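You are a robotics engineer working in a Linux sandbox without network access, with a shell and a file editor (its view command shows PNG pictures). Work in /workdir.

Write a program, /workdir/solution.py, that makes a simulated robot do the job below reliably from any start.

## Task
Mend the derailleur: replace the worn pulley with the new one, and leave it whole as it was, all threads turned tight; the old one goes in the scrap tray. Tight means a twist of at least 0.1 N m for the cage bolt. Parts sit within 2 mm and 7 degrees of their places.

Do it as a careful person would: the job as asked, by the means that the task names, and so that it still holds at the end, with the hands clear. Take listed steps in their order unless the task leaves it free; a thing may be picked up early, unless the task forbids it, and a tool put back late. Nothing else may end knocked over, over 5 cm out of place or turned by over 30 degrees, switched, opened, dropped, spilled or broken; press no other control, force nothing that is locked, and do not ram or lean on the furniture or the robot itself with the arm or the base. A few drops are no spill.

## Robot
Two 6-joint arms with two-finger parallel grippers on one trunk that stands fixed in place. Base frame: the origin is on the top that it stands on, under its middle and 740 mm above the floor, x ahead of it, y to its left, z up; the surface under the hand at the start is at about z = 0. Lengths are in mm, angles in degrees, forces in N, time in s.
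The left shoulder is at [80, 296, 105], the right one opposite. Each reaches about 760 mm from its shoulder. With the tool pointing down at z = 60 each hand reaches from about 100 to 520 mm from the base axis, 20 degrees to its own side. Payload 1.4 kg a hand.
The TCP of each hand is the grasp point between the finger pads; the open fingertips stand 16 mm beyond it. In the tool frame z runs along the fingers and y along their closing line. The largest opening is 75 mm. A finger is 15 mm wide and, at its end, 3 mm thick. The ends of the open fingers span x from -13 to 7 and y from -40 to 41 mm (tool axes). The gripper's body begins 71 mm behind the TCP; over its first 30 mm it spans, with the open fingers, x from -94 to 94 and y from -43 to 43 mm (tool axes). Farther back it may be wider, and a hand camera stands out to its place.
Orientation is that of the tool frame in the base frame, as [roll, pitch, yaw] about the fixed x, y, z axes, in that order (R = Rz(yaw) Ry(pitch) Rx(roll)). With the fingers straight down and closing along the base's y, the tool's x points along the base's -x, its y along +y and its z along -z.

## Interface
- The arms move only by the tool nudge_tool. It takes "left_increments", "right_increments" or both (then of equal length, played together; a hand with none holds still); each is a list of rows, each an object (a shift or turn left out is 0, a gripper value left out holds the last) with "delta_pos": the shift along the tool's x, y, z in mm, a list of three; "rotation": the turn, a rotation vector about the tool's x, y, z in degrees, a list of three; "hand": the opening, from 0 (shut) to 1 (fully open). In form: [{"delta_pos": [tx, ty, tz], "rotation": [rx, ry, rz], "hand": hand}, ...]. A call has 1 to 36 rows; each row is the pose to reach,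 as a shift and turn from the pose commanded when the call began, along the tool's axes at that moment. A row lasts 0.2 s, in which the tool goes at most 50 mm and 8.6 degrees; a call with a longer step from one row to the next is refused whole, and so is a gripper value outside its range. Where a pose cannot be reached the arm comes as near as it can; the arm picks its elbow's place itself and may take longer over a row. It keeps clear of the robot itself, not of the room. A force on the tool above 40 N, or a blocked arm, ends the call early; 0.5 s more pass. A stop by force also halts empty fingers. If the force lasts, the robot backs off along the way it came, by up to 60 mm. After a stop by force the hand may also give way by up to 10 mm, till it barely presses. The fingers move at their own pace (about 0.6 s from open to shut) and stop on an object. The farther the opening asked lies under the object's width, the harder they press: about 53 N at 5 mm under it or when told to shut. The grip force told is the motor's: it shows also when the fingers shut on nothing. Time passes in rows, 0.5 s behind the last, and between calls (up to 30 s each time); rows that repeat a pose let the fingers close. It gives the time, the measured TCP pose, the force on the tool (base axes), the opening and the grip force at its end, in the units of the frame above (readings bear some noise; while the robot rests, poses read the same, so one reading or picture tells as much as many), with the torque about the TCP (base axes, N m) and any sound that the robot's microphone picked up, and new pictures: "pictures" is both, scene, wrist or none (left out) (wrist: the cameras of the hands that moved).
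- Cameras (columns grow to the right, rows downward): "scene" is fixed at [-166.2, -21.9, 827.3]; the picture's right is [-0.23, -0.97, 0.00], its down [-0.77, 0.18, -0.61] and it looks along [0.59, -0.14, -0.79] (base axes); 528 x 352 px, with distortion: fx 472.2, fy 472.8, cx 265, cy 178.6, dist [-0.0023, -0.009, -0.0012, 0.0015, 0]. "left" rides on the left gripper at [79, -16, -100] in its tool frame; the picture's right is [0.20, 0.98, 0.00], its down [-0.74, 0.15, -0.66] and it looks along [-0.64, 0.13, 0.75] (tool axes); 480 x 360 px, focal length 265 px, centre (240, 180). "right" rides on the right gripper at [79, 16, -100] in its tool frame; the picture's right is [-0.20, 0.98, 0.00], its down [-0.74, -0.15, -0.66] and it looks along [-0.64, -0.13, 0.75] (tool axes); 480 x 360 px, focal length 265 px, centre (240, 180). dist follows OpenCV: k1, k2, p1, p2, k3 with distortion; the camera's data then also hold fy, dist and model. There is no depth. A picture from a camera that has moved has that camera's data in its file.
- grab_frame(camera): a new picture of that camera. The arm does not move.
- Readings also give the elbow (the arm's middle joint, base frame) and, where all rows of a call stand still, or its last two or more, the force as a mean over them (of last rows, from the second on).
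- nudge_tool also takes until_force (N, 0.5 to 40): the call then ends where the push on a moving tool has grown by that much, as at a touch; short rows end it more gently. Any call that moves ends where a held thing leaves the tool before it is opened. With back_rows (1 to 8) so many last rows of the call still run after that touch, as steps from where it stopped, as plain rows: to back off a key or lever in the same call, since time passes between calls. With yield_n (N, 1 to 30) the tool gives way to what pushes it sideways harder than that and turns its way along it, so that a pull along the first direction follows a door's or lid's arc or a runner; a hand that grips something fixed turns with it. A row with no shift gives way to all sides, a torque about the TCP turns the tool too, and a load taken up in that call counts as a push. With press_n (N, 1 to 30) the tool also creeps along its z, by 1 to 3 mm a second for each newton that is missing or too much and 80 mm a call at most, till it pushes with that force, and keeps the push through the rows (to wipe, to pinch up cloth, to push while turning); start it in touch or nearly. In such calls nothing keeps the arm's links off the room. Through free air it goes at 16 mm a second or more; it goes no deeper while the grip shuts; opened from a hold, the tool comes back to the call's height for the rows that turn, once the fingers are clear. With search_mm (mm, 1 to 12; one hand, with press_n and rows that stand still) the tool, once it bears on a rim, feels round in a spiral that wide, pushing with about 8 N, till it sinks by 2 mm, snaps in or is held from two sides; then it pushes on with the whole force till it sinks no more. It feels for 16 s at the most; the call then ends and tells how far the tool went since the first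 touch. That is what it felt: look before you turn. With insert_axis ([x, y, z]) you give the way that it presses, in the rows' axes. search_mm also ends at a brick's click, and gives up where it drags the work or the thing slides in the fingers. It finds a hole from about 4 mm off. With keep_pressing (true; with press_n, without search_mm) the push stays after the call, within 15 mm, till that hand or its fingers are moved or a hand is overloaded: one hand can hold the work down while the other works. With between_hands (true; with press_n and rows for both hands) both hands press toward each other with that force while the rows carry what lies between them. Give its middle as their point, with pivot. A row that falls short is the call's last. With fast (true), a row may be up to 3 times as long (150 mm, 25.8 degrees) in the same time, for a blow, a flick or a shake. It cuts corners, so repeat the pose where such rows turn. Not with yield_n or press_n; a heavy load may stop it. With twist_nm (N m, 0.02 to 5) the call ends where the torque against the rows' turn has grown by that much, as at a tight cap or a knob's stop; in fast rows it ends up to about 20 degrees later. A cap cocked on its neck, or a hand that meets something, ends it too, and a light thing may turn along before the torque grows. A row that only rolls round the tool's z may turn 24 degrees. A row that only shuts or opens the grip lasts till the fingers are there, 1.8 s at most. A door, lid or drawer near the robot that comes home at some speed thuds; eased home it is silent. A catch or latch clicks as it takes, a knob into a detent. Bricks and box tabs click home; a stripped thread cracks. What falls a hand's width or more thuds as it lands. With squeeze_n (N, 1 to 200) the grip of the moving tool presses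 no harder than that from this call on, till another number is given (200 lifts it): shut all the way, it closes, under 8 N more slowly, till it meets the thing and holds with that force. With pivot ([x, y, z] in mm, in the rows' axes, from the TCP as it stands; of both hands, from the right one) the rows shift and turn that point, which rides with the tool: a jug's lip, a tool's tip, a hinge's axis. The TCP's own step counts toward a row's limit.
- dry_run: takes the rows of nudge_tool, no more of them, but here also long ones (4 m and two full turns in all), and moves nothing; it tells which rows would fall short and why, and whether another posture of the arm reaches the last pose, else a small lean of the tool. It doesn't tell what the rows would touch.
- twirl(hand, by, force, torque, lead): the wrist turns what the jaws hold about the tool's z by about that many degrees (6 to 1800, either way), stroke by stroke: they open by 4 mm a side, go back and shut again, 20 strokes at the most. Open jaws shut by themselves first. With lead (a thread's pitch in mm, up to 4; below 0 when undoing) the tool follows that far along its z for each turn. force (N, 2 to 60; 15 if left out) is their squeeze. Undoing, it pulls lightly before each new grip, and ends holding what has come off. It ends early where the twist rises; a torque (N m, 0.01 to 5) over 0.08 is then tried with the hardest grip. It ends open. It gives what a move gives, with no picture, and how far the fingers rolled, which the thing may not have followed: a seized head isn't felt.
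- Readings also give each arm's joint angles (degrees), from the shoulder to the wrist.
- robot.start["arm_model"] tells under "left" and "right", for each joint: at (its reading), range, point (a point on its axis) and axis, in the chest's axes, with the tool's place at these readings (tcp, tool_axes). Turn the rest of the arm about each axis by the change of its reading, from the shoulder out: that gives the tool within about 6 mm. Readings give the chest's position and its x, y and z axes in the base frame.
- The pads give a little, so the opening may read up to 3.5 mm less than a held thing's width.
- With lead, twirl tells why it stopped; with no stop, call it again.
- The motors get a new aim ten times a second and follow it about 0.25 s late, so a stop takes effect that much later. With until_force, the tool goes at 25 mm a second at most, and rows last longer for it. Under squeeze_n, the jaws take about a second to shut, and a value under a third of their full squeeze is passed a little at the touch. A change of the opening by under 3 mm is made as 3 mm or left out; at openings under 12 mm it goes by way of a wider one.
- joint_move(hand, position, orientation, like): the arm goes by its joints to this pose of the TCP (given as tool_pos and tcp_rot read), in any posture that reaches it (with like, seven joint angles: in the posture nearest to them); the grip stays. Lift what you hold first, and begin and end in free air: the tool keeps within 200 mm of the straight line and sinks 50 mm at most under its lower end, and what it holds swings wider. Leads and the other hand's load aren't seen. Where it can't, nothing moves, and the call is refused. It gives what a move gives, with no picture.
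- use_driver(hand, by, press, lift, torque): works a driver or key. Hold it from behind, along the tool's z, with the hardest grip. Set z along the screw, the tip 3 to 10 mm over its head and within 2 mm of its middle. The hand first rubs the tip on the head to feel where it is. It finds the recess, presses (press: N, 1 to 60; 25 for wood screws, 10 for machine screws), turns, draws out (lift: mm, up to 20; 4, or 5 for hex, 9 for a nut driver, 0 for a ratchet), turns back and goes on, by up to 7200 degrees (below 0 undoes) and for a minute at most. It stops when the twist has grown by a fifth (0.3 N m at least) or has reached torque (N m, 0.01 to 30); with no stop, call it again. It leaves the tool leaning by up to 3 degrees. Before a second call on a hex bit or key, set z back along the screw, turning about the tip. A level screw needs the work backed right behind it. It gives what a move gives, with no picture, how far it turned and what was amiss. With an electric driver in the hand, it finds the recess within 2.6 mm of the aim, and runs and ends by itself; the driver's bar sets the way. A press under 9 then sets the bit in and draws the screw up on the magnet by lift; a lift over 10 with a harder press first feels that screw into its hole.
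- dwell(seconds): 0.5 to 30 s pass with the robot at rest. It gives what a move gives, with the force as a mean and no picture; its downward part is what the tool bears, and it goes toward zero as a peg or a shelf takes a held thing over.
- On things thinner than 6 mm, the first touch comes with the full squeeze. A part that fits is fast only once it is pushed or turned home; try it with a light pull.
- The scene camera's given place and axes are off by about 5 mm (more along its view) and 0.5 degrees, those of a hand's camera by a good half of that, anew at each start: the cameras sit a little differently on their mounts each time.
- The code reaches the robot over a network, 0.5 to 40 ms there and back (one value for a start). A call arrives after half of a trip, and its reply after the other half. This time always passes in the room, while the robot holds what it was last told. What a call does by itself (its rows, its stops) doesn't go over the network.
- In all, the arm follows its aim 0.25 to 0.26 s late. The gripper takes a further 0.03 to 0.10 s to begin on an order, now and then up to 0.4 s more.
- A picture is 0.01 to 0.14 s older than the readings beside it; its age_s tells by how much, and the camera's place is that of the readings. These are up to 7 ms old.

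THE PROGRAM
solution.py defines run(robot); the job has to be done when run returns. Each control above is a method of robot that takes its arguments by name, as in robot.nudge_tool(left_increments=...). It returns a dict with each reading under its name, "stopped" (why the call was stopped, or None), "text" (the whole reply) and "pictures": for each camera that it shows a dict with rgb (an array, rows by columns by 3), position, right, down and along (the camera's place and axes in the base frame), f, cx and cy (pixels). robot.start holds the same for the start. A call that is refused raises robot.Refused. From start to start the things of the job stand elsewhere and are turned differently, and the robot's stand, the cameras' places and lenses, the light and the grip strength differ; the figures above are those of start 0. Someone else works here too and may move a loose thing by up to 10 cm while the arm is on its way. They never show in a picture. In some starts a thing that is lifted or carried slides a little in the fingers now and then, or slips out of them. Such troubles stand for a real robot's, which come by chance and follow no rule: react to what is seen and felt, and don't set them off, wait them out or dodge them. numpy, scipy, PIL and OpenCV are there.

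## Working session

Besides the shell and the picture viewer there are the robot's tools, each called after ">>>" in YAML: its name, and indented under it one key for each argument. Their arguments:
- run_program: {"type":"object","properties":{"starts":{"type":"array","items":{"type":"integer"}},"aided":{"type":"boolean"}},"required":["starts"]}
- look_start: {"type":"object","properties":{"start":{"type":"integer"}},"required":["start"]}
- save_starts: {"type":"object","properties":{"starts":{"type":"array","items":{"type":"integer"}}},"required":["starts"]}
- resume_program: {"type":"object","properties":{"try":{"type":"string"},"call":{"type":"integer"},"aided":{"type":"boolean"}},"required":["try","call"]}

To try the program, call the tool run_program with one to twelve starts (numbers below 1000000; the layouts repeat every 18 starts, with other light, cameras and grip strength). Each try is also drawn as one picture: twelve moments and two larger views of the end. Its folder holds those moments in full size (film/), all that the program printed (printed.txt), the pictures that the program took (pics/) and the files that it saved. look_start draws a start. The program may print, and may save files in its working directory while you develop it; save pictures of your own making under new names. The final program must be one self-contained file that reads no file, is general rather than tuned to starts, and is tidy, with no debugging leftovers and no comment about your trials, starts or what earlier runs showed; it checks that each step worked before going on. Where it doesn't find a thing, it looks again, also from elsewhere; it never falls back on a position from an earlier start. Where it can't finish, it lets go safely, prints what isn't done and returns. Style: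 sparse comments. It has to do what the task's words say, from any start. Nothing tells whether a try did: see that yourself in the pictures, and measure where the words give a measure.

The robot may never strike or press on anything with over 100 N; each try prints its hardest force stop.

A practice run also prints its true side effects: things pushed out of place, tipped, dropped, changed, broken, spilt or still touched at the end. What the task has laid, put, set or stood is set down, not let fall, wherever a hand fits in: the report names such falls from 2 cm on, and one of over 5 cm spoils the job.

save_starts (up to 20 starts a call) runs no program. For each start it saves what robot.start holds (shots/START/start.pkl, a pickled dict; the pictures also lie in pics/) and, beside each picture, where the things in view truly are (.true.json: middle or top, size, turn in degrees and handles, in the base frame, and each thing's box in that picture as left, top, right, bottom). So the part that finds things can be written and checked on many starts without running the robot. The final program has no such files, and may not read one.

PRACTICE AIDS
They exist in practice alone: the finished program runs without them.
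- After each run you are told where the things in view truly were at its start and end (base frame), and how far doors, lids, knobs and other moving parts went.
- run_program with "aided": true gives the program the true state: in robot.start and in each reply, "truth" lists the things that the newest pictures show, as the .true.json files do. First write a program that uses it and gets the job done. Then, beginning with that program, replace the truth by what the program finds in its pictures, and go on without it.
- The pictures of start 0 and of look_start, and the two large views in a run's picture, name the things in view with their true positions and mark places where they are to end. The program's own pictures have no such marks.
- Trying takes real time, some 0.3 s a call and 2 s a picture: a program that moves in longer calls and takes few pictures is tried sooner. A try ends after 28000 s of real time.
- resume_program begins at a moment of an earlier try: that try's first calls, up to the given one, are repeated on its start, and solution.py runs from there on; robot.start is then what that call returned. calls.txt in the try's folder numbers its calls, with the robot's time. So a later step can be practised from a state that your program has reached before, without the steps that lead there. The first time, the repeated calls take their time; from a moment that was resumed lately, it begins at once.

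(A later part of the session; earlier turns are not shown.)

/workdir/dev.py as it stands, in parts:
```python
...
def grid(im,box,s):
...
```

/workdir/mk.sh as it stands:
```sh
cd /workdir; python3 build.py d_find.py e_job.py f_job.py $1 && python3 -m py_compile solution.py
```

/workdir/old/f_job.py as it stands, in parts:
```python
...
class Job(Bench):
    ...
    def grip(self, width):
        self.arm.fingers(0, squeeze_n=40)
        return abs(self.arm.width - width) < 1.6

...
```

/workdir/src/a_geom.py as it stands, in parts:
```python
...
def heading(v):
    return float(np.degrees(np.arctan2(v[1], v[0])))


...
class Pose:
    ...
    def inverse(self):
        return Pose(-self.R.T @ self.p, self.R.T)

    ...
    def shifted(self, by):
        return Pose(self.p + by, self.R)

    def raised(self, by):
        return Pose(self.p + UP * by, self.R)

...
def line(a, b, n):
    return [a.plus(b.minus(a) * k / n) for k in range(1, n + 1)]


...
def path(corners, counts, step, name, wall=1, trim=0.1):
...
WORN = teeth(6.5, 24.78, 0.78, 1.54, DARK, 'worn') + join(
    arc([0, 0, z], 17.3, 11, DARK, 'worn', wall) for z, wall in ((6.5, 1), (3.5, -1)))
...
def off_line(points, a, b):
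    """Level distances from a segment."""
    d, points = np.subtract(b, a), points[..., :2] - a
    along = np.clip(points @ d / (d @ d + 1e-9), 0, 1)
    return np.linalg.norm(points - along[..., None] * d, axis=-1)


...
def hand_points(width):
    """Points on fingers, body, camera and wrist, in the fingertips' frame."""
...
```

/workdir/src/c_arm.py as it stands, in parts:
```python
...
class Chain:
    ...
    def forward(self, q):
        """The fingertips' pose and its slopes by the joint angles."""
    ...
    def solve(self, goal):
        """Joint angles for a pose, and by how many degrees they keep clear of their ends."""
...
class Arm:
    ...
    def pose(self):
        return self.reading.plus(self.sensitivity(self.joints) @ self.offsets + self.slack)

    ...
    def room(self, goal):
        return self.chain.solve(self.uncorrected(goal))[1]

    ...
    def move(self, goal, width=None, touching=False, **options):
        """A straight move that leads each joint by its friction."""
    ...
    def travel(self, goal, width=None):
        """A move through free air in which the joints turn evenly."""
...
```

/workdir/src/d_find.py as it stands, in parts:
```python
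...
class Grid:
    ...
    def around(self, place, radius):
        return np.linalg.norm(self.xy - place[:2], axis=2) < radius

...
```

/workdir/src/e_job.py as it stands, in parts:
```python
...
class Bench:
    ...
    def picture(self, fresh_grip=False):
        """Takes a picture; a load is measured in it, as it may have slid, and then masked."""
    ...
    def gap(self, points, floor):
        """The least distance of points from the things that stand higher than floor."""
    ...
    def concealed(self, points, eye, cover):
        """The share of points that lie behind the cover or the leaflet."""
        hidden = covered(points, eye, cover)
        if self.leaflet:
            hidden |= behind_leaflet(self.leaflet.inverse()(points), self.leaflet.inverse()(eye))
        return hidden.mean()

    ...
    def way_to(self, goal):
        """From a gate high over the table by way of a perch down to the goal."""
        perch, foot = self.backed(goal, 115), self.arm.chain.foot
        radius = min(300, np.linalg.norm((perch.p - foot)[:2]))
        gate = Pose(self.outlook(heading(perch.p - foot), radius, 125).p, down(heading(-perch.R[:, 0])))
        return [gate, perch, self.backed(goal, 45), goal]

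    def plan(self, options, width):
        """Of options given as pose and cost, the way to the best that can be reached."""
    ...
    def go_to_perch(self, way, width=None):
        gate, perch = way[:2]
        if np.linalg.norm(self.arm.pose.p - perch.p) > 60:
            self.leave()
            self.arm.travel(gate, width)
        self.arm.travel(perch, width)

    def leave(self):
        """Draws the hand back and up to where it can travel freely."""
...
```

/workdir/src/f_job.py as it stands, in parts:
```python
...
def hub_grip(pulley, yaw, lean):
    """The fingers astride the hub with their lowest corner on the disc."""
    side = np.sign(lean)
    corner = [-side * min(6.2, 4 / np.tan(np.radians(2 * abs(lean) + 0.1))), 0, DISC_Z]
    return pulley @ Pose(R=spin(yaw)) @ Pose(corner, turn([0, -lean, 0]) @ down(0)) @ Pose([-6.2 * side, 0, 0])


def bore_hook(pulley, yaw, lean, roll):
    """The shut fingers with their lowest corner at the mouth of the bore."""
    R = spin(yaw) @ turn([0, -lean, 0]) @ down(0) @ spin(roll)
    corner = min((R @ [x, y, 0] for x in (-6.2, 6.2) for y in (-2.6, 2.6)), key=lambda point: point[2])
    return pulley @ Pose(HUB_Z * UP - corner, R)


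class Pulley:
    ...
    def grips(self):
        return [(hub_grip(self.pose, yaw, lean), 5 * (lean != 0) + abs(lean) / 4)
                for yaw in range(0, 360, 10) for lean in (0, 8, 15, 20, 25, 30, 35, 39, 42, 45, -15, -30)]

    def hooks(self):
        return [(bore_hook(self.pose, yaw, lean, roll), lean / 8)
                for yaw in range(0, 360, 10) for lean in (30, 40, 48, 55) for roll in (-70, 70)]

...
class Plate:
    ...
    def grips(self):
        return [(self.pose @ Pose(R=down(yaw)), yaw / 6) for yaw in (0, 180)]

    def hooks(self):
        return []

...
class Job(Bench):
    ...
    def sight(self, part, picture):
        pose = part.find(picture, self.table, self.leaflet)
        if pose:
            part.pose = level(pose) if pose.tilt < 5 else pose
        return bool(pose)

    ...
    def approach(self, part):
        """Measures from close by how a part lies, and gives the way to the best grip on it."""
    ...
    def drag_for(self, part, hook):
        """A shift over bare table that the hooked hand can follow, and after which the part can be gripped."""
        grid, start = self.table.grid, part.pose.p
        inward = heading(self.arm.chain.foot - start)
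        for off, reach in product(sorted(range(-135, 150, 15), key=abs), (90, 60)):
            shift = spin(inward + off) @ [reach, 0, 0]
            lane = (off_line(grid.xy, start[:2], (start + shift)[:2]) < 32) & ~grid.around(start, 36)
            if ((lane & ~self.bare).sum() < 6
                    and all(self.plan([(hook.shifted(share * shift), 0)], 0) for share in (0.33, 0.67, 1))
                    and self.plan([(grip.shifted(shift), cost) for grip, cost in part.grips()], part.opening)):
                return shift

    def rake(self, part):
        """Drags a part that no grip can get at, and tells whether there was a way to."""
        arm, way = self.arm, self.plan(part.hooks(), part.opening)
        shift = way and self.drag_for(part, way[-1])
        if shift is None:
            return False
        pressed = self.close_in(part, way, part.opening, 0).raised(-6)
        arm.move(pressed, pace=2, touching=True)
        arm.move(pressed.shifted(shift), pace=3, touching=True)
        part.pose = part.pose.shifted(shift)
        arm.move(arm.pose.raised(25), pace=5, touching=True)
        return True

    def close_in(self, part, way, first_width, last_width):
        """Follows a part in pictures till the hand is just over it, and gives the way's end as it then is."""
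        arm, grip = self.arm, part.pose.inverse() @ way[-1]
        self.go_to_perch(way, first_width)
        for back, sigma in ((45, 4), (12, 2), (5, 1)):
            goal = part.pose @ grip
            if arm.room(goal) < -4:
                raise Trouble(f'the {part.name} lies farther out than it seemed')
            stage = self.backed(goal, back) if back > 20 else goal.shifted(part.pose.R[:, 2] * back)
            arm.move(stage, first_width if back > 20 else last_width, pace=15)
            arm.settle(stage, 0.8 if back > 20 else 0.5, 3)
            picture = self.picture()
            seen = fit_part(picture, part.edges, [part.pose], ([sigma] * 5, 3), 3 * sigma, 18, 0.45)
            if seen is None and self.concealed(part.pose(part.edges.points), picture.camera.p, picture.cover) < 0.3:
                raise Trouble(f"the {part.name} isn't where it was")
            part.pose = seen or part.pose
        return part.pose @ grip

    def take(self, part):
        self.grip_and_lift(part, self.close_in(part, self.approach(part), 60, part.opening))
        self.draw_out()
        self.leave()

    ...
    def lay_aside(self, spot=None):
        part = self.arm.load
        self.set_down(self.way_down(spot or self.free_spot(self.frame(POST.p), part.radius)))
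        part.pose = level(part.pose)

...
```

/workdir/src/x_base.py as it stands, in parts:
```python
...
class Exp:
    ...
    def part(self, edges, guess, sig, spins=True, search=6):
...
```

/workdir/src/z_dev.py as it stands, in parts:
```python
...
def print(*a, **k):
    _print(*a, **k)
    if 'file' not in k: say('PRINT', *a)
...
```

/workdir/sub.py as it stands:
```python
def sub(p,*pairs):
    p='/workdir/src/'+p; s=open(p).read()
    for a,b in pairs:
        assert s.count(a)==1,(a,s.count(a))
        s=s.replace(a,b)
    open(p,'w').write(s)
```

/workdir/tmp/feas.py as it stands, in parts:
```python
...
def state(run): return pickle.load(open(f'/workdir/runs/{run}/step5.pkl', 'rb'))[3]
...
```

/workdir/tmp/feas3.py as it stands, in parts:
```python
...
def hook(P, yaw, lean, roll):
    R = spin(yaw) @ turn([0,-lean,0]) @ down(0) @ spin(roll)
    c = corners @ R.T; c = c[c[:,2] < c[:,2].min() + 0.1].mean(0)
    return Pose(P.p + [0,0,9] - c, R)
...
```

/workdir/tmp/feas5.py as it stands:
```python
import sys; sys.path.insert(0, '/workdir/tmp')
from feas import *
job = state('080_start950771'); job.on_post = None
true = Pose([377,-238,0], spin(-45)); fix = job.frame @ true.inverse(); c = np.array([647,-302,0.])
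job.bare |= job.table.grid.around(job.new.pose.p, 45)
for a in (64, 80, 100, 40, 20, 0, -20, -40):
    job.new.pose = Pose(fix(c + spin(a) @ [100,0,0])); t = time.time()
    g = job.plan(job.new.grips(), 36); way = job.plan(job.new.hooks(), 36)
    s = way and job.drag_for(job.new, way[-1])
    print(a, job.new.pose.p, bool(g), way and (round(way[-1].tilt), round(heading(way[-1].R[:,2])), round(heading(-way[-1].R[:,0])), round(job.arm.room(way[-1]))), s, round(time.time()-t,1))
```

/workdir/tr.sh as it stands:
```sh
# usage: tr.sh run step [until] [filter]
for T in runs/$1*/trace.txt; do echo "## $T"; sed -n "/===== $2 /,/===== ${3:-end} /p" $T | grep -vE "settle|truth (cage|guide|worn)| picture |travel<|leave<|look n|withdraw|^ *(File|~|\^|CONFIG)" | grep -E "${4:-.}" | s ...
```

View /workdir/tmp/m.png

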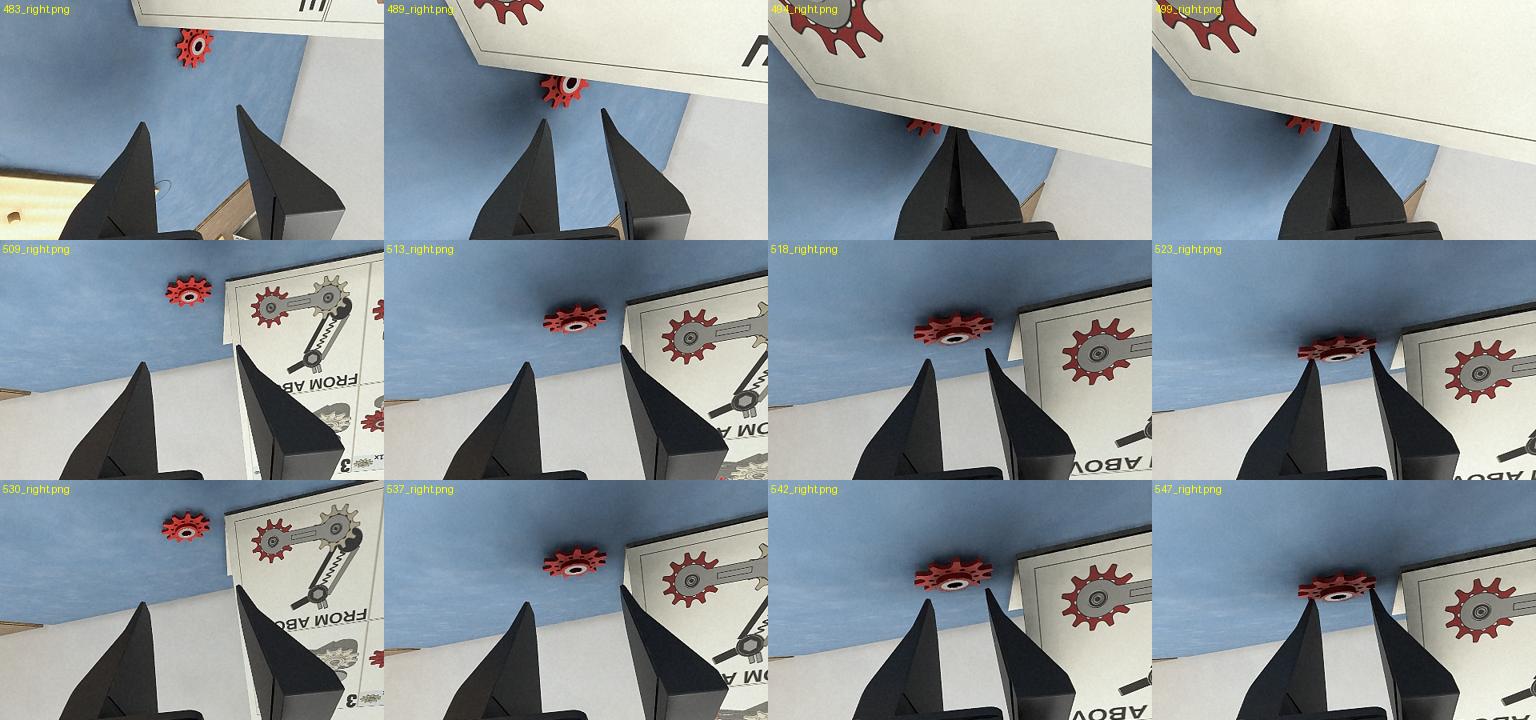

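```bash
cd /workdir && python3 - <<'E'
from sub import sub
sub('f_job.py',
('''        for off, reach in product(sorted(range(-135, 150, 15), key=abs), (90, 60)):
            shift = spin(inward + off) @ [reach, 0, 0]
            lane = (off_line(grid.xy, start[:2], (start + shift)[:2]) < 32) & ~grid.around(start, 36)
            if ((lane & ~self.bare).sum() < 6
                    and all(self.plan([(hook.shifted(share * shift), 0)], 0) for share in (0.33, 0.67, 1))
                    and self.plan([(grip.shifted(shift), cost) for grip, cost in part.grips()], part.opening)):
                return shift
''', '''        grips = part.grips()
        for lean, reach, off in product((32, 46), (130, 95, 60), sorted(range(-135, 150, 15), key=abs)):
            shift = spin(inward + off) @ [reach, 0, 0]
            lane = (off_line(grid.xy, start[:2], (start + shift)[:2]) < 32) & ~grid.around(start, 36)
            if ((lane & ~self.bare).sum() < 6
                    and all(self.plan([(hook.shifted(k * shift / 4), 0)], 0) for k in (4, 3, 2, 1))
                    and self.plan([(grip.shifted(shift), 0) for grip, _ in grips if grip.tilt < lean], part.opening)):
                return shift
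'''),
("            if seen is None and self.concealed(part.pose(part.edges.points), picture.camera.p, picture.cover) < 0.3:\n",
 "            hidden = self.concealed(part.pose(part.edges.points), picture.camera.p, picture.cover)\n            if seen is None and hidden < 0.3 and back > 5:\n"),
("arm.move(pressed.shifted(shift), pace=3, touching=True)", "arm.move(pressed.shifted(shift), pace=4, touching=True)"),
("for lean in (30, 40, 48, 55) for roll in (-70, 70)]", "for lean in (30, 38, 44, 50, 55) for roll in (-80, 80)]"))
E
python3 tmp/feas5.py
cat > config.py <<'E'
skip = (1, 2, 3, 4)
last = 5
def go(job, g):
    np, Pose, spin, say = g['np'], g['Pose'], g['spin'], g['print']
    new = job.new
    if not hasattr(job, 'todo'):
        job.todo = [(0, 100), (40, 100), (-25, 100), (62, 100), (20, 80)]; job.home = None; job.pushed = False
    while job.todo:
        if not job.pushed:
            if job.arm.load: job.lay_aside(Pose([*job.home[:2], 0]))
            job.approach(new)
            if job.home is None: job.home = new.pose.p.copy()
            a, r = job.todo[0]; shift = job.home + spin(a) @ [r, 0, 0] - new.pose.p; shift[2] = 0
            job.bare |= job.table.grid.around(new.pose.p, 45)
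            far = job.plan([(h.shifted(shift), c) for h, c in new.hooks()], 36)
            way = far and job.plan([(far[-1].shifted(-shift), 0)], 36)
            if not way: say('no push', a, r); job.todo.pop(0); continue
            pressed = job.close_in(new, way, 36, 0).raised(-6)
            job.arm.move(pressed, pace=2, touching=True); job.arm.move(pressed.shifted(shift), pace=4, touching=True)
            job.arm.move(job.arm.pose.raised(25), pace=5, touching=True); job.leave(); job.pushed = True
            job.arm.picture(); say('pushed', a, r, [t['centre'] for t in g['STATE']['truth'] if t['name'] == 'new pulley'], g['STATE']['calls'])
        job.take(new); say('taken at', new.pose.p.round(), round(job.arm.held.tilt), g['STATE']['calls'])
        job.todo.pop(0); job.pushed = False
    if job.arm.load: job.lay_aside(Pose([*job.home[:2], 0]))
instead = {5: go}
E
sh mk.sh z_dev.py
```

```text
64 [ 687.8 -207.1    0. ] False (44, 30, -53, 9) [-101.8  -80.8    0. ] 1.8
80 [ 661.2 -198.8    0. ] False (55, 40, -44, 32) [-21.  -56.2   0. ] 1.5
100 [ 626.4 -199.3    0. ] False None None 0.4
40 [ 720.9 -232.2    0. ] False (55, 30, -54, 10) [-56.1 -21.4   0. ] 8.9
20 [ 738.6 -262.1    0. ] False (55, 20, -64, 11) [-127.3   26.6    0. ] 4.6
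0 [ 745.1 -296.2    0. ] False (50, 20, 104, 21) [-130.    -0.7    0. ] 5.8
-20 [ 739.6 -330.5    0. ] False (44, 0, 83, 3) [-129.9    5.8    0. ] 5.3
-40 [ 722.6 -360.8    0. ] False (44, -10, 73, 8) [-129.5   11.9    0. ] 4.2
```

>>> run_program:
  starts: [11,12]
  aided: true

```text
start 11: the program ran to its end; ended at 161 s after 102 calls; force stops 0; side effects: none; picture: runs/083_start11/film.png
truly, at the start (base frame, mm): guide pulley middle [377.0, -238.0, 67.0], turned -45.0 degrees; new pulley middle [647.0, -302.0, 5.0], turned -53.0 degrees; cage plate middle [402.0, -263.0, 80.0], turned -45.0 degrees; cage bolt middle [376.0, -238.0, 75.0], turned -45.0 degrees; cage bolt middle [427.0, -288.0, 75.0], turned -45.0 degrees; worn pulley middle [427.0, -289.0, 67.0], turned -45.0 degrees; scrap tray top [260.0, -65.0, 4.0], turned -45.0 degrees; derailleur parts board middle [592.0, -471.0, 26.0], turned -21.0 degrees; scrap tray middle [260.0, -65.0, 13.0], turned -45.0 degrees; hex driver middle [672.0, -459.0, 84.0], turned -21.0 degrees; derailleur leaflet middle [564.0, 9.0, 133.0], turned -51.0 degrees
truly, at the end (base frame, mm): guide pulley middle [377.0, -238.0, 67.0], turned -45.0 degrees; cage plate middle [402.0, -263.0, 80.0], turned -45.0 degrees; worn pulley middle [427.0, -289.0, 67.0], turned -45.0 degrees; scrap tray top [260.0, -65.0, 4.0], turned -45.0 degrees; scrap tray middle [260.0, -65.0, 13.0], turned -45.0 degrees; derailleur leaflet middle [564.0, 9.0, 133.0], turned -51.0 degrees; derailleur parts board middle [592.0, -471.0, 26.0], turned -21.0 degrees; hex driver middle [672.0, -459.0, 84.0], turned -21.0 degrees
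pushed 0 100 [] 51
taken at [ 661. -299.    2.] 39 81
no push 40 100
no push -25 100
no push 62 100
no push 20 80
ran through

start 12: the program ran to its end; ended at 94 s after 56 calls; force stops 0; side effects: none; picture: runs/083_start12/film.png
truly, at the start (base frame, mm): guide pulley middle [341.0, -203.0, 67.0], turned -45.0 degrees; new pulley middle [647.0, -268.0, 5.0], turned -127.0 degrees; cage plate middle [366.0, -228.0, 80.0], turned -45.0 degrees; cage bolt middle [392.0, -253.0, 75.0], turned -45.0 degrees; worn pulley middle [392.0, -254.0, 67.0], turned -45.0 degrees; scrap tray top [225.0, -30.0, 4.0], turned -45.0 degrees; derailleur parts board middle [556.0, -418.0, 26.0], turned -65.0 degrees; scrap tray middle [225.0, -30.0, 13.0], turned -45.0 degrees; derailleur leaflet middle [567.0, 35.0, 133.0], turned -44.0 degrees
truly, at the end (base frame, mm): guide pulley middle [341.0, -203.0, 67.0], turned -45.0 degrees; new pulley middle [655.0, -333.0, 5.0], turned -133.0 degrees; cage plate middle [366.0, -228.0, 80.0], turned -45.0 degrees; worn pulley middle [392.0, -254.0, 67.0], turned -45.0 degrees; scrap tray top [225.0, -30.0, 4.0], turned -45.0 degrees; scrap tray middle [225.0, -30.0, 13.0], turned -45.0 degrees; derailleur leaflet middle [567.0, 35.0, 133.0], turned -44.0 degrees; derailleur parts board middle [556.0, -418.0, 26.0], turned -65.0 degrees; hex driver middle [621.0, -465.0, 84.0], turned -65.0 degrees
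no push 0 100
no push 40 100
Setback: the new pulley isn't where it was.
no push -25 100
no push 62 100
no push 20 80
ran through
```

```bash
cd /workdir && sh tr.sh 083_start11 5 | grep -v " spots\|fit_part new None" | cut -c1-200 | grep -v "plan None" | sed -n '1,70p'
```

```text
## runs/083_start11/trace.txt
===== 5 fitting the new pulley after call 30 19
 plan [233.6 139.9 15.1] axis [-21. -20.4] yaw 44.3
 fit_part n 51 1.0 new [241. 145.5 -0.5] axis [0.2 0.4] yaw 41.2
 plan [243.8 147.9 9.7] axis [-25.6 -22.2] yaw 41.2
 plan [308.8 220. 13. ] axis [-21.6 -42.2] yaw 144.8
 plan [237.2 150.3 13. ] axis [-21.6 -42.2] yaw 144.8
35 43s move<close_in 5 [218.7 118.6 39.3 44.4 -22.4 145. ] F [-1.0, -0.1, 0.1] w 35.9 g 0.1 
 fit_part n 46 1.0 new [238.5 148.2 1.1] axis [-0.6 0. ] yaw 41.5
39 46s move<close_in 3 [235. 154.3 28.8 44.6 -23.2 144.7] F [-1.9, -0.1, -0.2] w 0.0 g 43.4 
 fit_part n 47 0.98 new [239.5 146.3 1.4] axis [-0.7 -0.1] yaw 41.3
42 47s move<close_in 1 [234.3 150.7 17.8 44.6 -23. 145. ] F [-0.7, -0.3, 0.5] w 0.0 g 43.2 
 fit_part n 40 0.98 new [240.1 145.9 1.6] axis [-0.6 0. ] yaw 41.3
45 50s move 7 [237.4 151.9 13.9 45.3 -23.9 144.9] F [-0.6, 0.3, 0.5] w 0.0 g 43.3 
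46 56s move 26 [310.3 219. 10.8 44.8 -23.7 144.6] F [-1.6, 0.6, -0.2] w 0.0 g 43.4 
47 58s move 7 [310.5 220.1 36. 44.8 -23.7 144.6] F [3.2, 0.8, -0.9] w 0.0 g 43.3 
48 59s move<leave 4 [294.8 188.8 61.8 44.6 -24. 144.4] F [3.2, 0.1, 0.3] w 0.0 g 42.9 
49 61s move<leave 6 [268.4 142.9 111.9 44.8 -23.9 144.4] F [1.3, 0.5, 0.4] w 0.0 g 43.3 
PRINT pushed 0 100 [] 51
 plan [242.8 148.3 11.8] axis [-26.1 -22.2] yaw 41.6
 truth new pulley [245.4 154.9 5. ] -55.0 0
 fit_part n 50 1.0 new [249.2 156.4 -0.3] axis [0.1 0.5] yaw 39.6
 plan [252.3 159. 10.2] axis [-29. -23.6] yaw 39.6
56 77s move<close_in<take 5 [230.9 143.4 48.6 24.8 -30.6 39.7] F [-1.2, -0.4, -0.4] w 60.5 g 0.0 
 fit_part n 50 1.0 new [249.8 154.6 1.1] axis [-0.3 0.1] yaw 39.2
61 81s move<close_in<take 3 [252.7 157.1 28.5 25.1 -30.8 39.6] F [-5.9, 0.1, -0.4] w 36.3 g 0.0 
 fit_part n 46 0.92 new [248.9 154.3 2.4] axis [-0.8 -0.2] yaw 39.3
66 84s move<close_in<take 1 [250.8 156.6 14.3 24.9 -30.7 39.5] F [2.3, -0.7, 0.0] w 36.3 g 0.1 
 truth new pulley [245.4 154.9 5. ] -54.0 0
 fit_part n 36 0.77 new [248.7 155.4 2. ] axis [-0.9 -0.5] yaw 39.9
74 90s move<grip_and_lift<take 5 [253. 158.8 13.7 26. -31.3 40.1] F [2.8, -1.0, 0.7] w 36.3 g 0.0 
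75 91s shift<grip_and_lift<take 1 [253.2 158.4 13.5 25.9 -31.4 40. ] F [0.9, -0.1, 0.6] w 36.3 g 0.0 
76 93s fingers<grip_and_lift<take 3 [253.1 158.2 13.4 25.8 -31.1 40.1] F [-2.3, 0.7, -0.1] w 22.2 g 33.4 
77 96s shift<grip_and_lift<take 11 [250.5 156.5 25.4 25. -30.2 40.2] F [-0.4, -0.4, -0.6] w 22.2 g 33.3 
 truth new pulley [244.7 154.1 17. ] -55.0 1
 fit_part n 23 0.53 new None
 fit_part n 26 0.6 new in hand [10.4 -0.3 7. ] axis [-38.9 0.2] -179.6
PRINT taken at [661. -299. 2.] 39 81
 plan [244.6 146.4 11.9] axis [-38.2 -6.4] yaw 9.8
84 110s move<set_down<lay_aside 7 [218.4 140.9 49.5 6.5 -38.5 9.4] F [-0.9, 0.0, 0.3] w 22.2 g 33.0 
85 112s move<set_down<lay_aside 5 [245.1 148.7 23.4 7.4 -38.6 9.9] F [-1.2, 0.2, -0.7] w 22.2 g 33.2 
86 115s move<set_down<lay_aside 10 [248.2 149.8 13.2 7.4 -39. 9.3] F [0.9, 0.7, 2.4] w 22.2 g 33.1 
87 116s fingers<release<set_down<lay_aside 3 [248.3 149.8 13.1 7.5 -39. 9.3] F [1.8, 0.4, 2.1] w 36.3 g 0.0 
88 118s shift<set_down<lay_aside 5 [245.2 145.4 15.8 6.6 -37.9 10. ] F [-2.0, 0.5, -1.0] w 36.3 g 0.1 
 plan [247.6 151.4 11.4] axis [-26.2 -21.5] yaw 39.6
 truth new pulley [240.4 147.1 5. ] -85.0 0
 fit_part n 50 1.0 new [243.4 149.5 0.9] axis [-0. 0.3] yaw 41.5
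 plan [246.1 151.9 11.1] axis [-25.4 -22.3] yaw 41.5
 plan [257.1 245.2 14.5] axis [-15.1 -51. ] yaw -12.7
PRINT no push 40 100
 plan [246.1 151.9 11.1] axis [-25.4 -22.3] yaw 41.5
 fit_part n 50 1.0 new [244.8 148.1 1.1] axis [0. 0.1] yaw 41.5
 plan [247.5 150.5 11.3] axis [-25.4 -22.3] yaw 41.5
 plan [333.4 184.2 14.5] axis [-35. -30.5] yaw 125.0
PRINT no push -25 100
 plan [247.5 150.5 11.3] axis [-25.4 -22.3] yaw 41.5
 fit_part n 50 1.0 new [244.9 148.1 1.2] axis [0.1 0.3] yaw 41.5
 plan [247.7 150.5 11.4] axis [-25.5 -22.3] yaw 41.5
 plan [218.9 242.7 14.8] axis [-7. -54.1] yaw -2.8
PRINT no push 62 100
 plan [247.7 150.5 11.4] axis [-25.5 -22.3] yaw 41.5
 fit_part n 50 1.0 new [244.6 148.1 0.8] axis [0. 0.2] yaw 41.3
 plan [247.3 150.5 11. ] axis [-25.5 -22.2] yaw 41.3
 plan [281.9 216.9 14.2] axis [-21.6 -42.2] yaw -22.2
PRINT no push 20 80
PRINT ran through
===== end 102 128
```

```bash
cd /workdir && cat > config.py <<'E'
skip = (1, 2, 3, 4)
last = 5
def go(job, g):
    np, Pose, spin, say = g['np'], g['Pose'], g['spin'], g['print']
    new = job.new
    def truth():
        t = [t['centre'] for t in g['STATE']['truth'] if t['name'] == 'new pulley']; return np.array(t[0]) if t else None
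    if not hasattr(job, 'todo'):
        job.todo = [(l, r, p) for l, r in ((45, 30), (50, 45), (55, 60), (48, 70)) for p in (6, 12) for _ in range(2)]
        job.approach(new); job.home = new.pose.p.copy(); job.bare |= job.table.grid.around(new.pose.p, 45)
        job.out = spin(g['heading'](job.home - job.arm.chain.foot))[:, 0]
    while job.todo:
        lean, roll, press = job.todo.pop(0)
        target = job.home + job.out * (55 if (new.pose.p - job.home) @ job.out < 25 else -5)
        shift = (target - new.pose.p) * [1, 1, 0]
        options = [(g['bore_hook'](new.pose, yaw, lean, s * roll), 0) for yaw in range(0, 360, 10) for s in (-1, 1)]
        options = [o for o in options if job.arm.room(o[0].shifted(shift)) > 3]
        way = job.plan(options, 36)
        if not way: say('no way', lean, roll); continue
        job.go_to_perch(way, 60); grip = new.pose.inverse() @ way[-1]; job.sight(new, job.picture()); before = truth(); b = new.pose.p.copy()
        way = job.way_to(new.pose @ grip)
        pressed = job.close_in(new, way, 36, 0).raised(-press)
        job.arm.move(pressed, pace=2, touching=True); z = job.arm.pose.p[2] - pressed.p[2] - press
        job.arm.move(pressed.shifted(shift), pace=4, touching=True)
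        job.arm.move(job.arm.pose.raised(25), pace=5, touching=True)
        job.arm.travel(way[1], 60); job.sight(new, job.picture())
        say(lean, roll, press, 'sank', round(z, 1), 'asked', shift[:2].round(), 'got', (new.pose.p - b)[:2].round())
instead = {5: go}
E
sh mk.sh z_dev.py
```

```text
(no output)
```

>>> run_program:
  starts: [11,29]
  aided: true

```text
start 11: the program ran to its end; ended at 465 s after 405 calls; force stops 0; side effects: none; picture: runs/084_start11/film.png
truly, at the start (base frame, mm): guide pulley middle [377.0, -238.0, 67.0], turned -45.0 degrees; new pulley middle [647.0, -302.0, 5.0], turned -53.0 degrees; cage plate middle [402.0, -263.0, 80.0], turned -45.0 degrees; cage bolt middle [376.0, -238.0, 75.0], turned -45.0 degrees; cage bolt middle [427.0, -288.0, 75.0], turned -45.0 degrees; worn pulley middle [427.0, -289.0, 67.0], turned -45.0 degrees; scrap tray top [260.0, -65.0, 4.0], turned -45.0 degrees; derailleur parts board middle [592.0, -471.0, 26.0], turned -21.0 degrees; scrap tray middle [260.0, -65.0, 13.0], turned -45.0 degrees; hex driver middle [672.0, -459.0, 84.0], turned -21.0 degrees; derailleur leaflet middle [564.0, 9.0, 133.0], turned -51.0 degrees
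truly, at the end (base frame, mm): guide pulley middle [377.0, -238.0, 67.0], turned -45.0 degrees; new pulley middle [704.0, -307.0, 5.0], turned -38.0 degrees; cage plate middle [402.0, -263.0, 80.0], turned -45.0 degrees; worn pulley middle [428.0, -289.0, 67.0], turned -24.0 degrees; scrap tray top [260.0, -65.0, 4.0], turned -45.0 degrees; scrap tray middle [260.0, -65.0, 13.0], turned -45.0 degrees; derailleur leaflet middle [564.0, 9.0, 133.0], turned -51.0 degrees; derailleur parts board middle [592.0, -471.0, 26.0], turned -21.0 degrees
45 30 6 sank -2.9 asked [55. -0.] got [52.  1.]
45 30 6 sank -4.9 asked [-58.  -3.] got [-53.  -1.]
45 30 12 sank -4.3 asked [55. -1.] got [59. -3.]
45 30 12 sank -5.0 asked [-66.   1.] got [-61.   1.]
50 45 6 sank -3.3 asked [55. -1.] got [28.  1.]
50 45 6 sank -3.6 asked [-35.  -3.] got [-27.  -1.]
50 45 12 sank -2.0 asked [54. -1.] got [41. -1.]
50 45 12 sank -4.3 asked [-48.  -1.] got [-43.  -3.]
55 60 6 sank -1.4 asked [57.  0.] got [16. -1.]
55 60 6 sank -3.7 asked [39. -0.] got [25. -2.]
55 60 12 sank -3.7 asked [-44.   2.] got [-37.   4.]
55 60 12 sank -3.5 asked [53. -3.] got [57. -1.]
48 70 6 sank -1.0 asked [-65.  -1.] got [-55.   2.]
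48 70 6 sank -1.0 asked [52. -2.] got [29. -1.]
48 70 12 sank -2.3 asked [-39.  -3.] got [-32.   2.]
48 70 12 sank -1.9 asked [53. -2.] got [56. -3.]
ran through

start 29: the program ran to its end; ended at 467 s after 404 calls; force stops 0; side effects: none; picture: runs/084_start29/film.png
truly, at the start (base frame, mm): guide pulley middle [377.0, -238.0, 67.0], turned -45.0 degrees; new pulley middle [647.0, -302.0, 5.0], turned -53.0 degrees; cage plate middle [402.0, -263.0, 80.0], turned -45.0 degrees; cage bolt middle [376.0, -238.0, 75.0], turned -45.0 degrees; cage bolt middle [427.0, -288.0, 75.0], turned -45.0 degrees; worn pulley middle [427.0, -289.0, 67.0], turned -45.0 degrees; scrap tray top [260.0, -65.0, 4.0], turned -45.0 degrees; derailleur parts board middle [592.0, -471.0, 26.0], turned -21.0 degrees; scrap tray middle [260.0, -65.0, 13.0], turned -45.0 degrees; hex driver middle [672.0, -459.0, 84.0], turned -21.0 degrees; derailleur leaflet middle [564.0, 9.0, 133.0], turned -51.0 degrees
truly, at the end (base frame, mm): guide pulley middle [377.0, -238.0, 67.0], turned -45.0 degrees; new pulley middle [703.0, -305.0, 5.0], turned -77.0 degrees; cage plate middle [402.0, -263.0, 80.0], turned -45.0 degrees; cage bolt middle [376.0, -238.0, 75.0], turned -45.0 degrees; cage bolt middle [427.0, -288.0, 75.0], turned -45.0 degrees; worn pulley middle [427.0, -289.0, 67.0], turned -33.0 degrees; scrap tray top [260.0, -65.0, 4.0], turned -45.0 degrees; scrap tray middle [260.0, -65.0, 13.0], turned -45.0 degrees; derailleur leaflet middle [586.0, 25.0, 133.0], turned -45.0 degrees; derailleur parts board middle [592.0, -471.0, 26.0], turned -21.0 degrees
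45 30 6 sank -4.9 asked [55.  0.] got [56.  5.]
45 30 6 sank -1.4 asked [-62.  -6.] got [-56.  -1.]
45 30 12 sank -3.5 asked [57. -4.] got [62. -2.]
45 30 12 sank -4.4 asked [-66.  -1.] got [-60.   0.]
50 45 6 sank -3.7 asked [55. -1.] got [56.  3.]
50 45 6 sank -3.1 asked [-62.  -2.] got [-54.   1.]
50 45 12 sank -3.9 asked [53. -2.] got [55.  3.]
50 45 12 sank -5.4 asked [-63.  -7.] got [-59.  -5.]
55 60 6 sank -3.2 asked [56. -1.] got [16. -2.]
55 60 6 sank -3.6 asked [38. -2.] got [18. -5.]
55 60 12 sank -4.3 asked [-38.   3.] got [-35.   1.]
55 60 12 sank -2.8 asked [58. -1.] got [58. -2.]
48 70 6 sank -2.6 asked [-63.  -1.] got [-58.   1.]
48 70 6 sank -2.0 asked [55. -1.] got [34. -1.]
48 70 12 sank -3.3 asked [-40.  -1.] got [-32.   3.]
48 70 12 sank -2.3 asked [53. -2.] got [54. -0.]
ran through
```

```bash
cd /workdir && for r in 084_start11 084_start29; do grep -n "truth worn\|PRINT\|  plan" runs/$r/trace.txt | cut -c1-150 | grep -B3 -A1 "truth worn" ; echo; done; awk '{for(i=1;i<=NF;i++) if($i=="F"){gsub(/[\[\],]/,"",$(i+1));gsub(/[\[\],]/,"",$(i+2));gsub(/[\[\],]/,"",$(i+3)); f=sqrt($(i+1)^2+$(i+2)^2+$(i+3)^2); if(f>9) print}}' runs/084_start*/trace.txt | cut -c1-160
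```

```text
10:      truth worn pulley [71.4 -0.7 67. ] -45.0 0
54:      plan [230.8 142.8  15.1] axis [-21.  -20.4] yaw 44.3
--
307:      plan [274.4 178.8  15. ] axis [-24.  -40.4] yaw 0.6
340:PRINT 50 45 12 sank -4.3 asked [-48.  -1.] got [-43.  -3.]
341:      plan [243.7 142.5  16.3] axis [-42.1 -28. ] yaw -36.7
347:      truth worn pulley [72.1  0.  67. ] -24.0 0
377:PRINT 55 60 6 sank -1.4 asked [57.  0.] got [16. -1.]

10:      truth worn pulley [71.4 -0.7 67. ] -45.0 0
54:      plan [227.7 139.8  15.1] axis [-21.  -20.4] yaw 44.3
--
414:      plan [269.9 165.3  15.5] axis [-40.9 -29.5] yaw -34.7
445:PRINT 55 60 12 sank -4.3 asked [-38.   3.] got [-35.   1.]
446:      plan [241.5 142.6  17. ] axis [-41.7 -28.6] yaw -36.0
452:      truth worn pulley [72.1  0.  67. ] -31.0 0
482:PRINT 55 60 12 sank -2.8 asked [58. -1.] got [58. -2.]
483:      plan [286.  186.   15.2] axis [-28.7 -34.6] yaw -26.6
489:      truth worn pulley [71.4 -0.7 67. ] -33.0 0
521:PRINT 48 70 6 sank -2.6 asked [-63.  -1.] got [-58.   1.]
```

```bash
cd /workdir && sed -n '336,352p' runs/084_start11/trace.txt | cut -c1-220; echo; sed -n '441,455p' runs/084_start29/trace.txt | cut -c1-220; grep -n "truth worn\|truth guide" runs/084_start*/trace.txt | cut -c1-120
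```

```text
      truth new pulley [236.2 144.2   5. ] -49.0 0
      spots [231.4 137.8  12. ] [234.3 140.6  12. ]
      spots [165.7  84.9  70. ] [162.9  87.7  70. ] [171.3  84.8  70. ]
      fit_part n 50 1.0 new [238.8 144.    1.3] axis [-0.   0.2] yaw 45.0
PRINT 50 45 12 sank -4.3 asked [-48.  -1.] got [-43.  -3.]
      plan [243.7 142.5  16.3] axis [-42.1 -28. ] yaw -36.7
217 250s move<leave 3 [213.8  86.  107.9  39.  -30.7   0.7] F [2.9, -0.1, 0.1] Mz -0.02 w 60.3 g 0.0  
218 253s travel<leave 11 [ 41.2 -65.4 123.5  -0.1   0.6   0.4] F [-1.1, 1.7, -1.1] Mz 0.02 w 60.3 g 0.0  
219 255s travel 5 [ 29.3 -51.4 126.4   0.1   0.  -36.8] F [2.2, -0.4, 0.9] Mz 0.02 w 60.3 g 0.1  
220 258s travel 12 [165.6  89.9  85.   27.2 -48.  -36.7] F [0.6, -0.4, 2.1] Mz -0.01 w 60.3 g 0.2  
221 picture 55 picture
      truth worn pulley [72.1  0.  67. ] -24.0 0
      spots [225.8 143.5  12. ]
      spots [132.  107.9  70. ] [129.2 110.8  70. ] [126.4 113.7  70. ]
      fit_part n 50 1.0 new [239.5 146.8  -1.6] axis [0.3 0. ] yaw 45.3
222 260s travel<close_in 1 [166.9  91.8  83.3  27.3 -48.4 -36.6] F [-0.7, -0.7, -0.3] Mz -0.04 w 36.3 g 0.1  
223 261s move<close_in 5 [214.  124.8  41.2  27.1 -48.2 -36.4] F [-1.8, 0.2, 1.3] Mz -0.01 w 36.3 g 0.0  

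      truth new pulley [234.1 145.    5. ] -81.0 0
      spots [231.2 137.6  12. ]
      spots [176.5  61.9  70. ] [173.7  64.7  70. ] [170.9  67.6  70. ]
      fit_part n 50 1.0 new [236.6 144.1   2. ] axis [-0.1  0.3] yaw 45.7
PRINT 55 60 12 sank -4.3 asked [-38.   3.] got [-35.   1.]
      plan [241.5 142.6  17. ] axis [-41.7 -28.6] yaw -36.0
286 328s move<leave 4 [221.6  47.6 105.1  49.3 -25.1  -2.5] F [1.0, -0.1, 0.5] Mz -0.01 w 60.3 g 0.0  
287 330s travel<leave 12 [ 55.2 -82.1 125.9  -0.2   0.5  -2.3] F [-1.7, -0.1, -1.7] Mz 0.06 w 60.3 g 0.0  
288 332s travel 5 [ 31.6 -50.4 126.2  -0.1  -0.1 -35.6] F [-0.2, -0.8, -0.8] Mz 0.0 w 60.3 g 0.0  
289 335s travel 12 [166.8  87.9  84.1  27.2 -48.  -36.5] F [1.3, 0.4, -0.5] Mz 0.0 w 60.3 g 0.1  
290 picture 70 picture
      truth worn pulley [72.1  0.  67. ] -31.0 0
      spots [225.6 143.3  12. ]
      spots [129.  110.5  70. ] [126.2 113.4  70. ] [137.4 107.6  70. ]
      fit_part n 50 1.0 new [237.5 147.6  -0.2] axis [-0.1  0.1] yaw 45.6
runs/084_start11/trace.txt:5:      truth guide pulley [ 0.  0. 67.] -45.0 0
runs/084_start11/trace.txt:10:      truth worn pulley [71.4 -0.7 67. ] -45.0 0
runs/084_start11/trace.txt:347:      truth worn pulley [72.1  0.  67. ] -24.0 0
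runs/084_start29/trace.txt:5:      truth guide pulley [ 0.  0. 67.] -45.0 0
runs/084_start29/trace.txt:10:      truth worn pulley [71.4 -0.7 67. ] -45.0 0
runs/084_start29/trace.txt:452:      truth worn pulley [72.1  0.  67. ] -31.0 0
runs/084_start29/trace.txt:489:      truth worn pulley [71.4 -0.7 67. ] -33.0 0
```

```bash
cd /workdir && cat > tmp/feas6.py <<'E'
import sys; sys.path.insert(0, '/workdir/tmp')
from feas import *
job = state('080_start950771'); ch = job.arm.chain; job.on_post = WORN
P = job.frame @ Pose([238.8, 144, 0])
def show(goal, widths=(36, 60)):
    way = job.way_to(goal); a, b = (ch.solve(p)[0] for p in way[:2])
    print('perch', job.frame.inverse()(way[1].p))
    for w in widths:
        h = hand_points(w)
        print(w, 'line ', np.array([job.gap(p(h), 20) for p in line(way[0], way[1], 10)]))
        print(w, 'sweep', np.array([job.gap(ch.forward(q)[0](h), 20) for q in np.linspace(a, b, 11)[1:]]))
for yaw in (-10, 0):
    g = bore_hook(Pose(P.p), yaw, 55, 60); print(heading(-(job.frame.inverse() @ g).R[:,0])); show(g)
for lean in (30, 39, 45): print(lean); show(hub_grip(Pose(P.p), 0, lean))
E
python3 tmp/feas6.py
```

```text
-37.447675801231334
perch [165.7  89.4  81. ]
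36 line  [42.5 36.  29.6 23.3 17.  13.8 18.1 24.5 19.8 20.3]
36 sweep [32.7 18.6  6.1 -0.5  3.   8.3 13.4 15.1 15.4 20.3]
60 line  [43.5 34.  26.5 19.2 12.   8.  10.2 17.2 12.3 19. ]
60 sweep [34.6 21.4  6.1 -4.5 -2.   1.8  5.7  7.9  8.2 19. ]
-27.447675801231334
perch [176.3  77.5  81. ]
36 line  [43.8 36.  29.6 23.3 17.  13.8 22.6 24.5 25.  23.3]
36 sweep [35.9 21.5  8.9  0.1  7.8 16.3 18.  19.5 25.2 23.3]
60 line  [47.  37.2 27.6 19.2 12.   8.2 18.1 18.5 19.3 23.3]
60 sweep [37.2 24.5  7.3 -0.9  5.6 10.8 13.7 17.5 25.2 23.3]
30
perch [199.8 106.  109.3]
36 line  [47.1 45.2 43.3 41.4 39.5 41.  59.5 73.4 84.8 75.9]
36 sweep [46.  43.2 40.7 38.4 36.3 45.2 61.2 74.3 83.6 75.8]
60 line  [47.1 45.2 43.3 41.4 39.5 42.9 61.  73.4 84.8 75.9]
60 sweep [46.  43.2 40.7 38.4 37.7 47.  61.2 75.6 83.6 75.8]
39
perch [189.8  96.3  99.9]
36 line  [46.1 43.1 40.2 37.2 34.3 34.4 48.8 62.7 56.1 43.7]
36 sweep [41.1 34.3 28.7 24.1 23.7 33.3 45.9 58.9 51.3 43.7]
60 line  [46.1 43.1 40.2 37.2 34.3 35.  50.5 62.8 56.1 43.7]
60 sweep [41.1 34.3 28.7 24.1 23.7 33.7 47.7 59.9 51.3 43.7]
45
perch [183.7  90.3  92.4]
36 line  [45.2 41.5 37.7 33.9 30.2 29.5 42.2 50.3 35.5 20.6]
36 sweep [38.2 29.  21.4 15.4 13.9 29.1 41.5 38.2 28.7 20.6]
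60 line  [45.2 41.5 37.7 33.9 30.2 30.3 44.1 50.3 35.5 20.6]
60 sweep [38.2 29.  21.4 15.4 17.  31.4 43.4 38.2 28.7 20.6]
```

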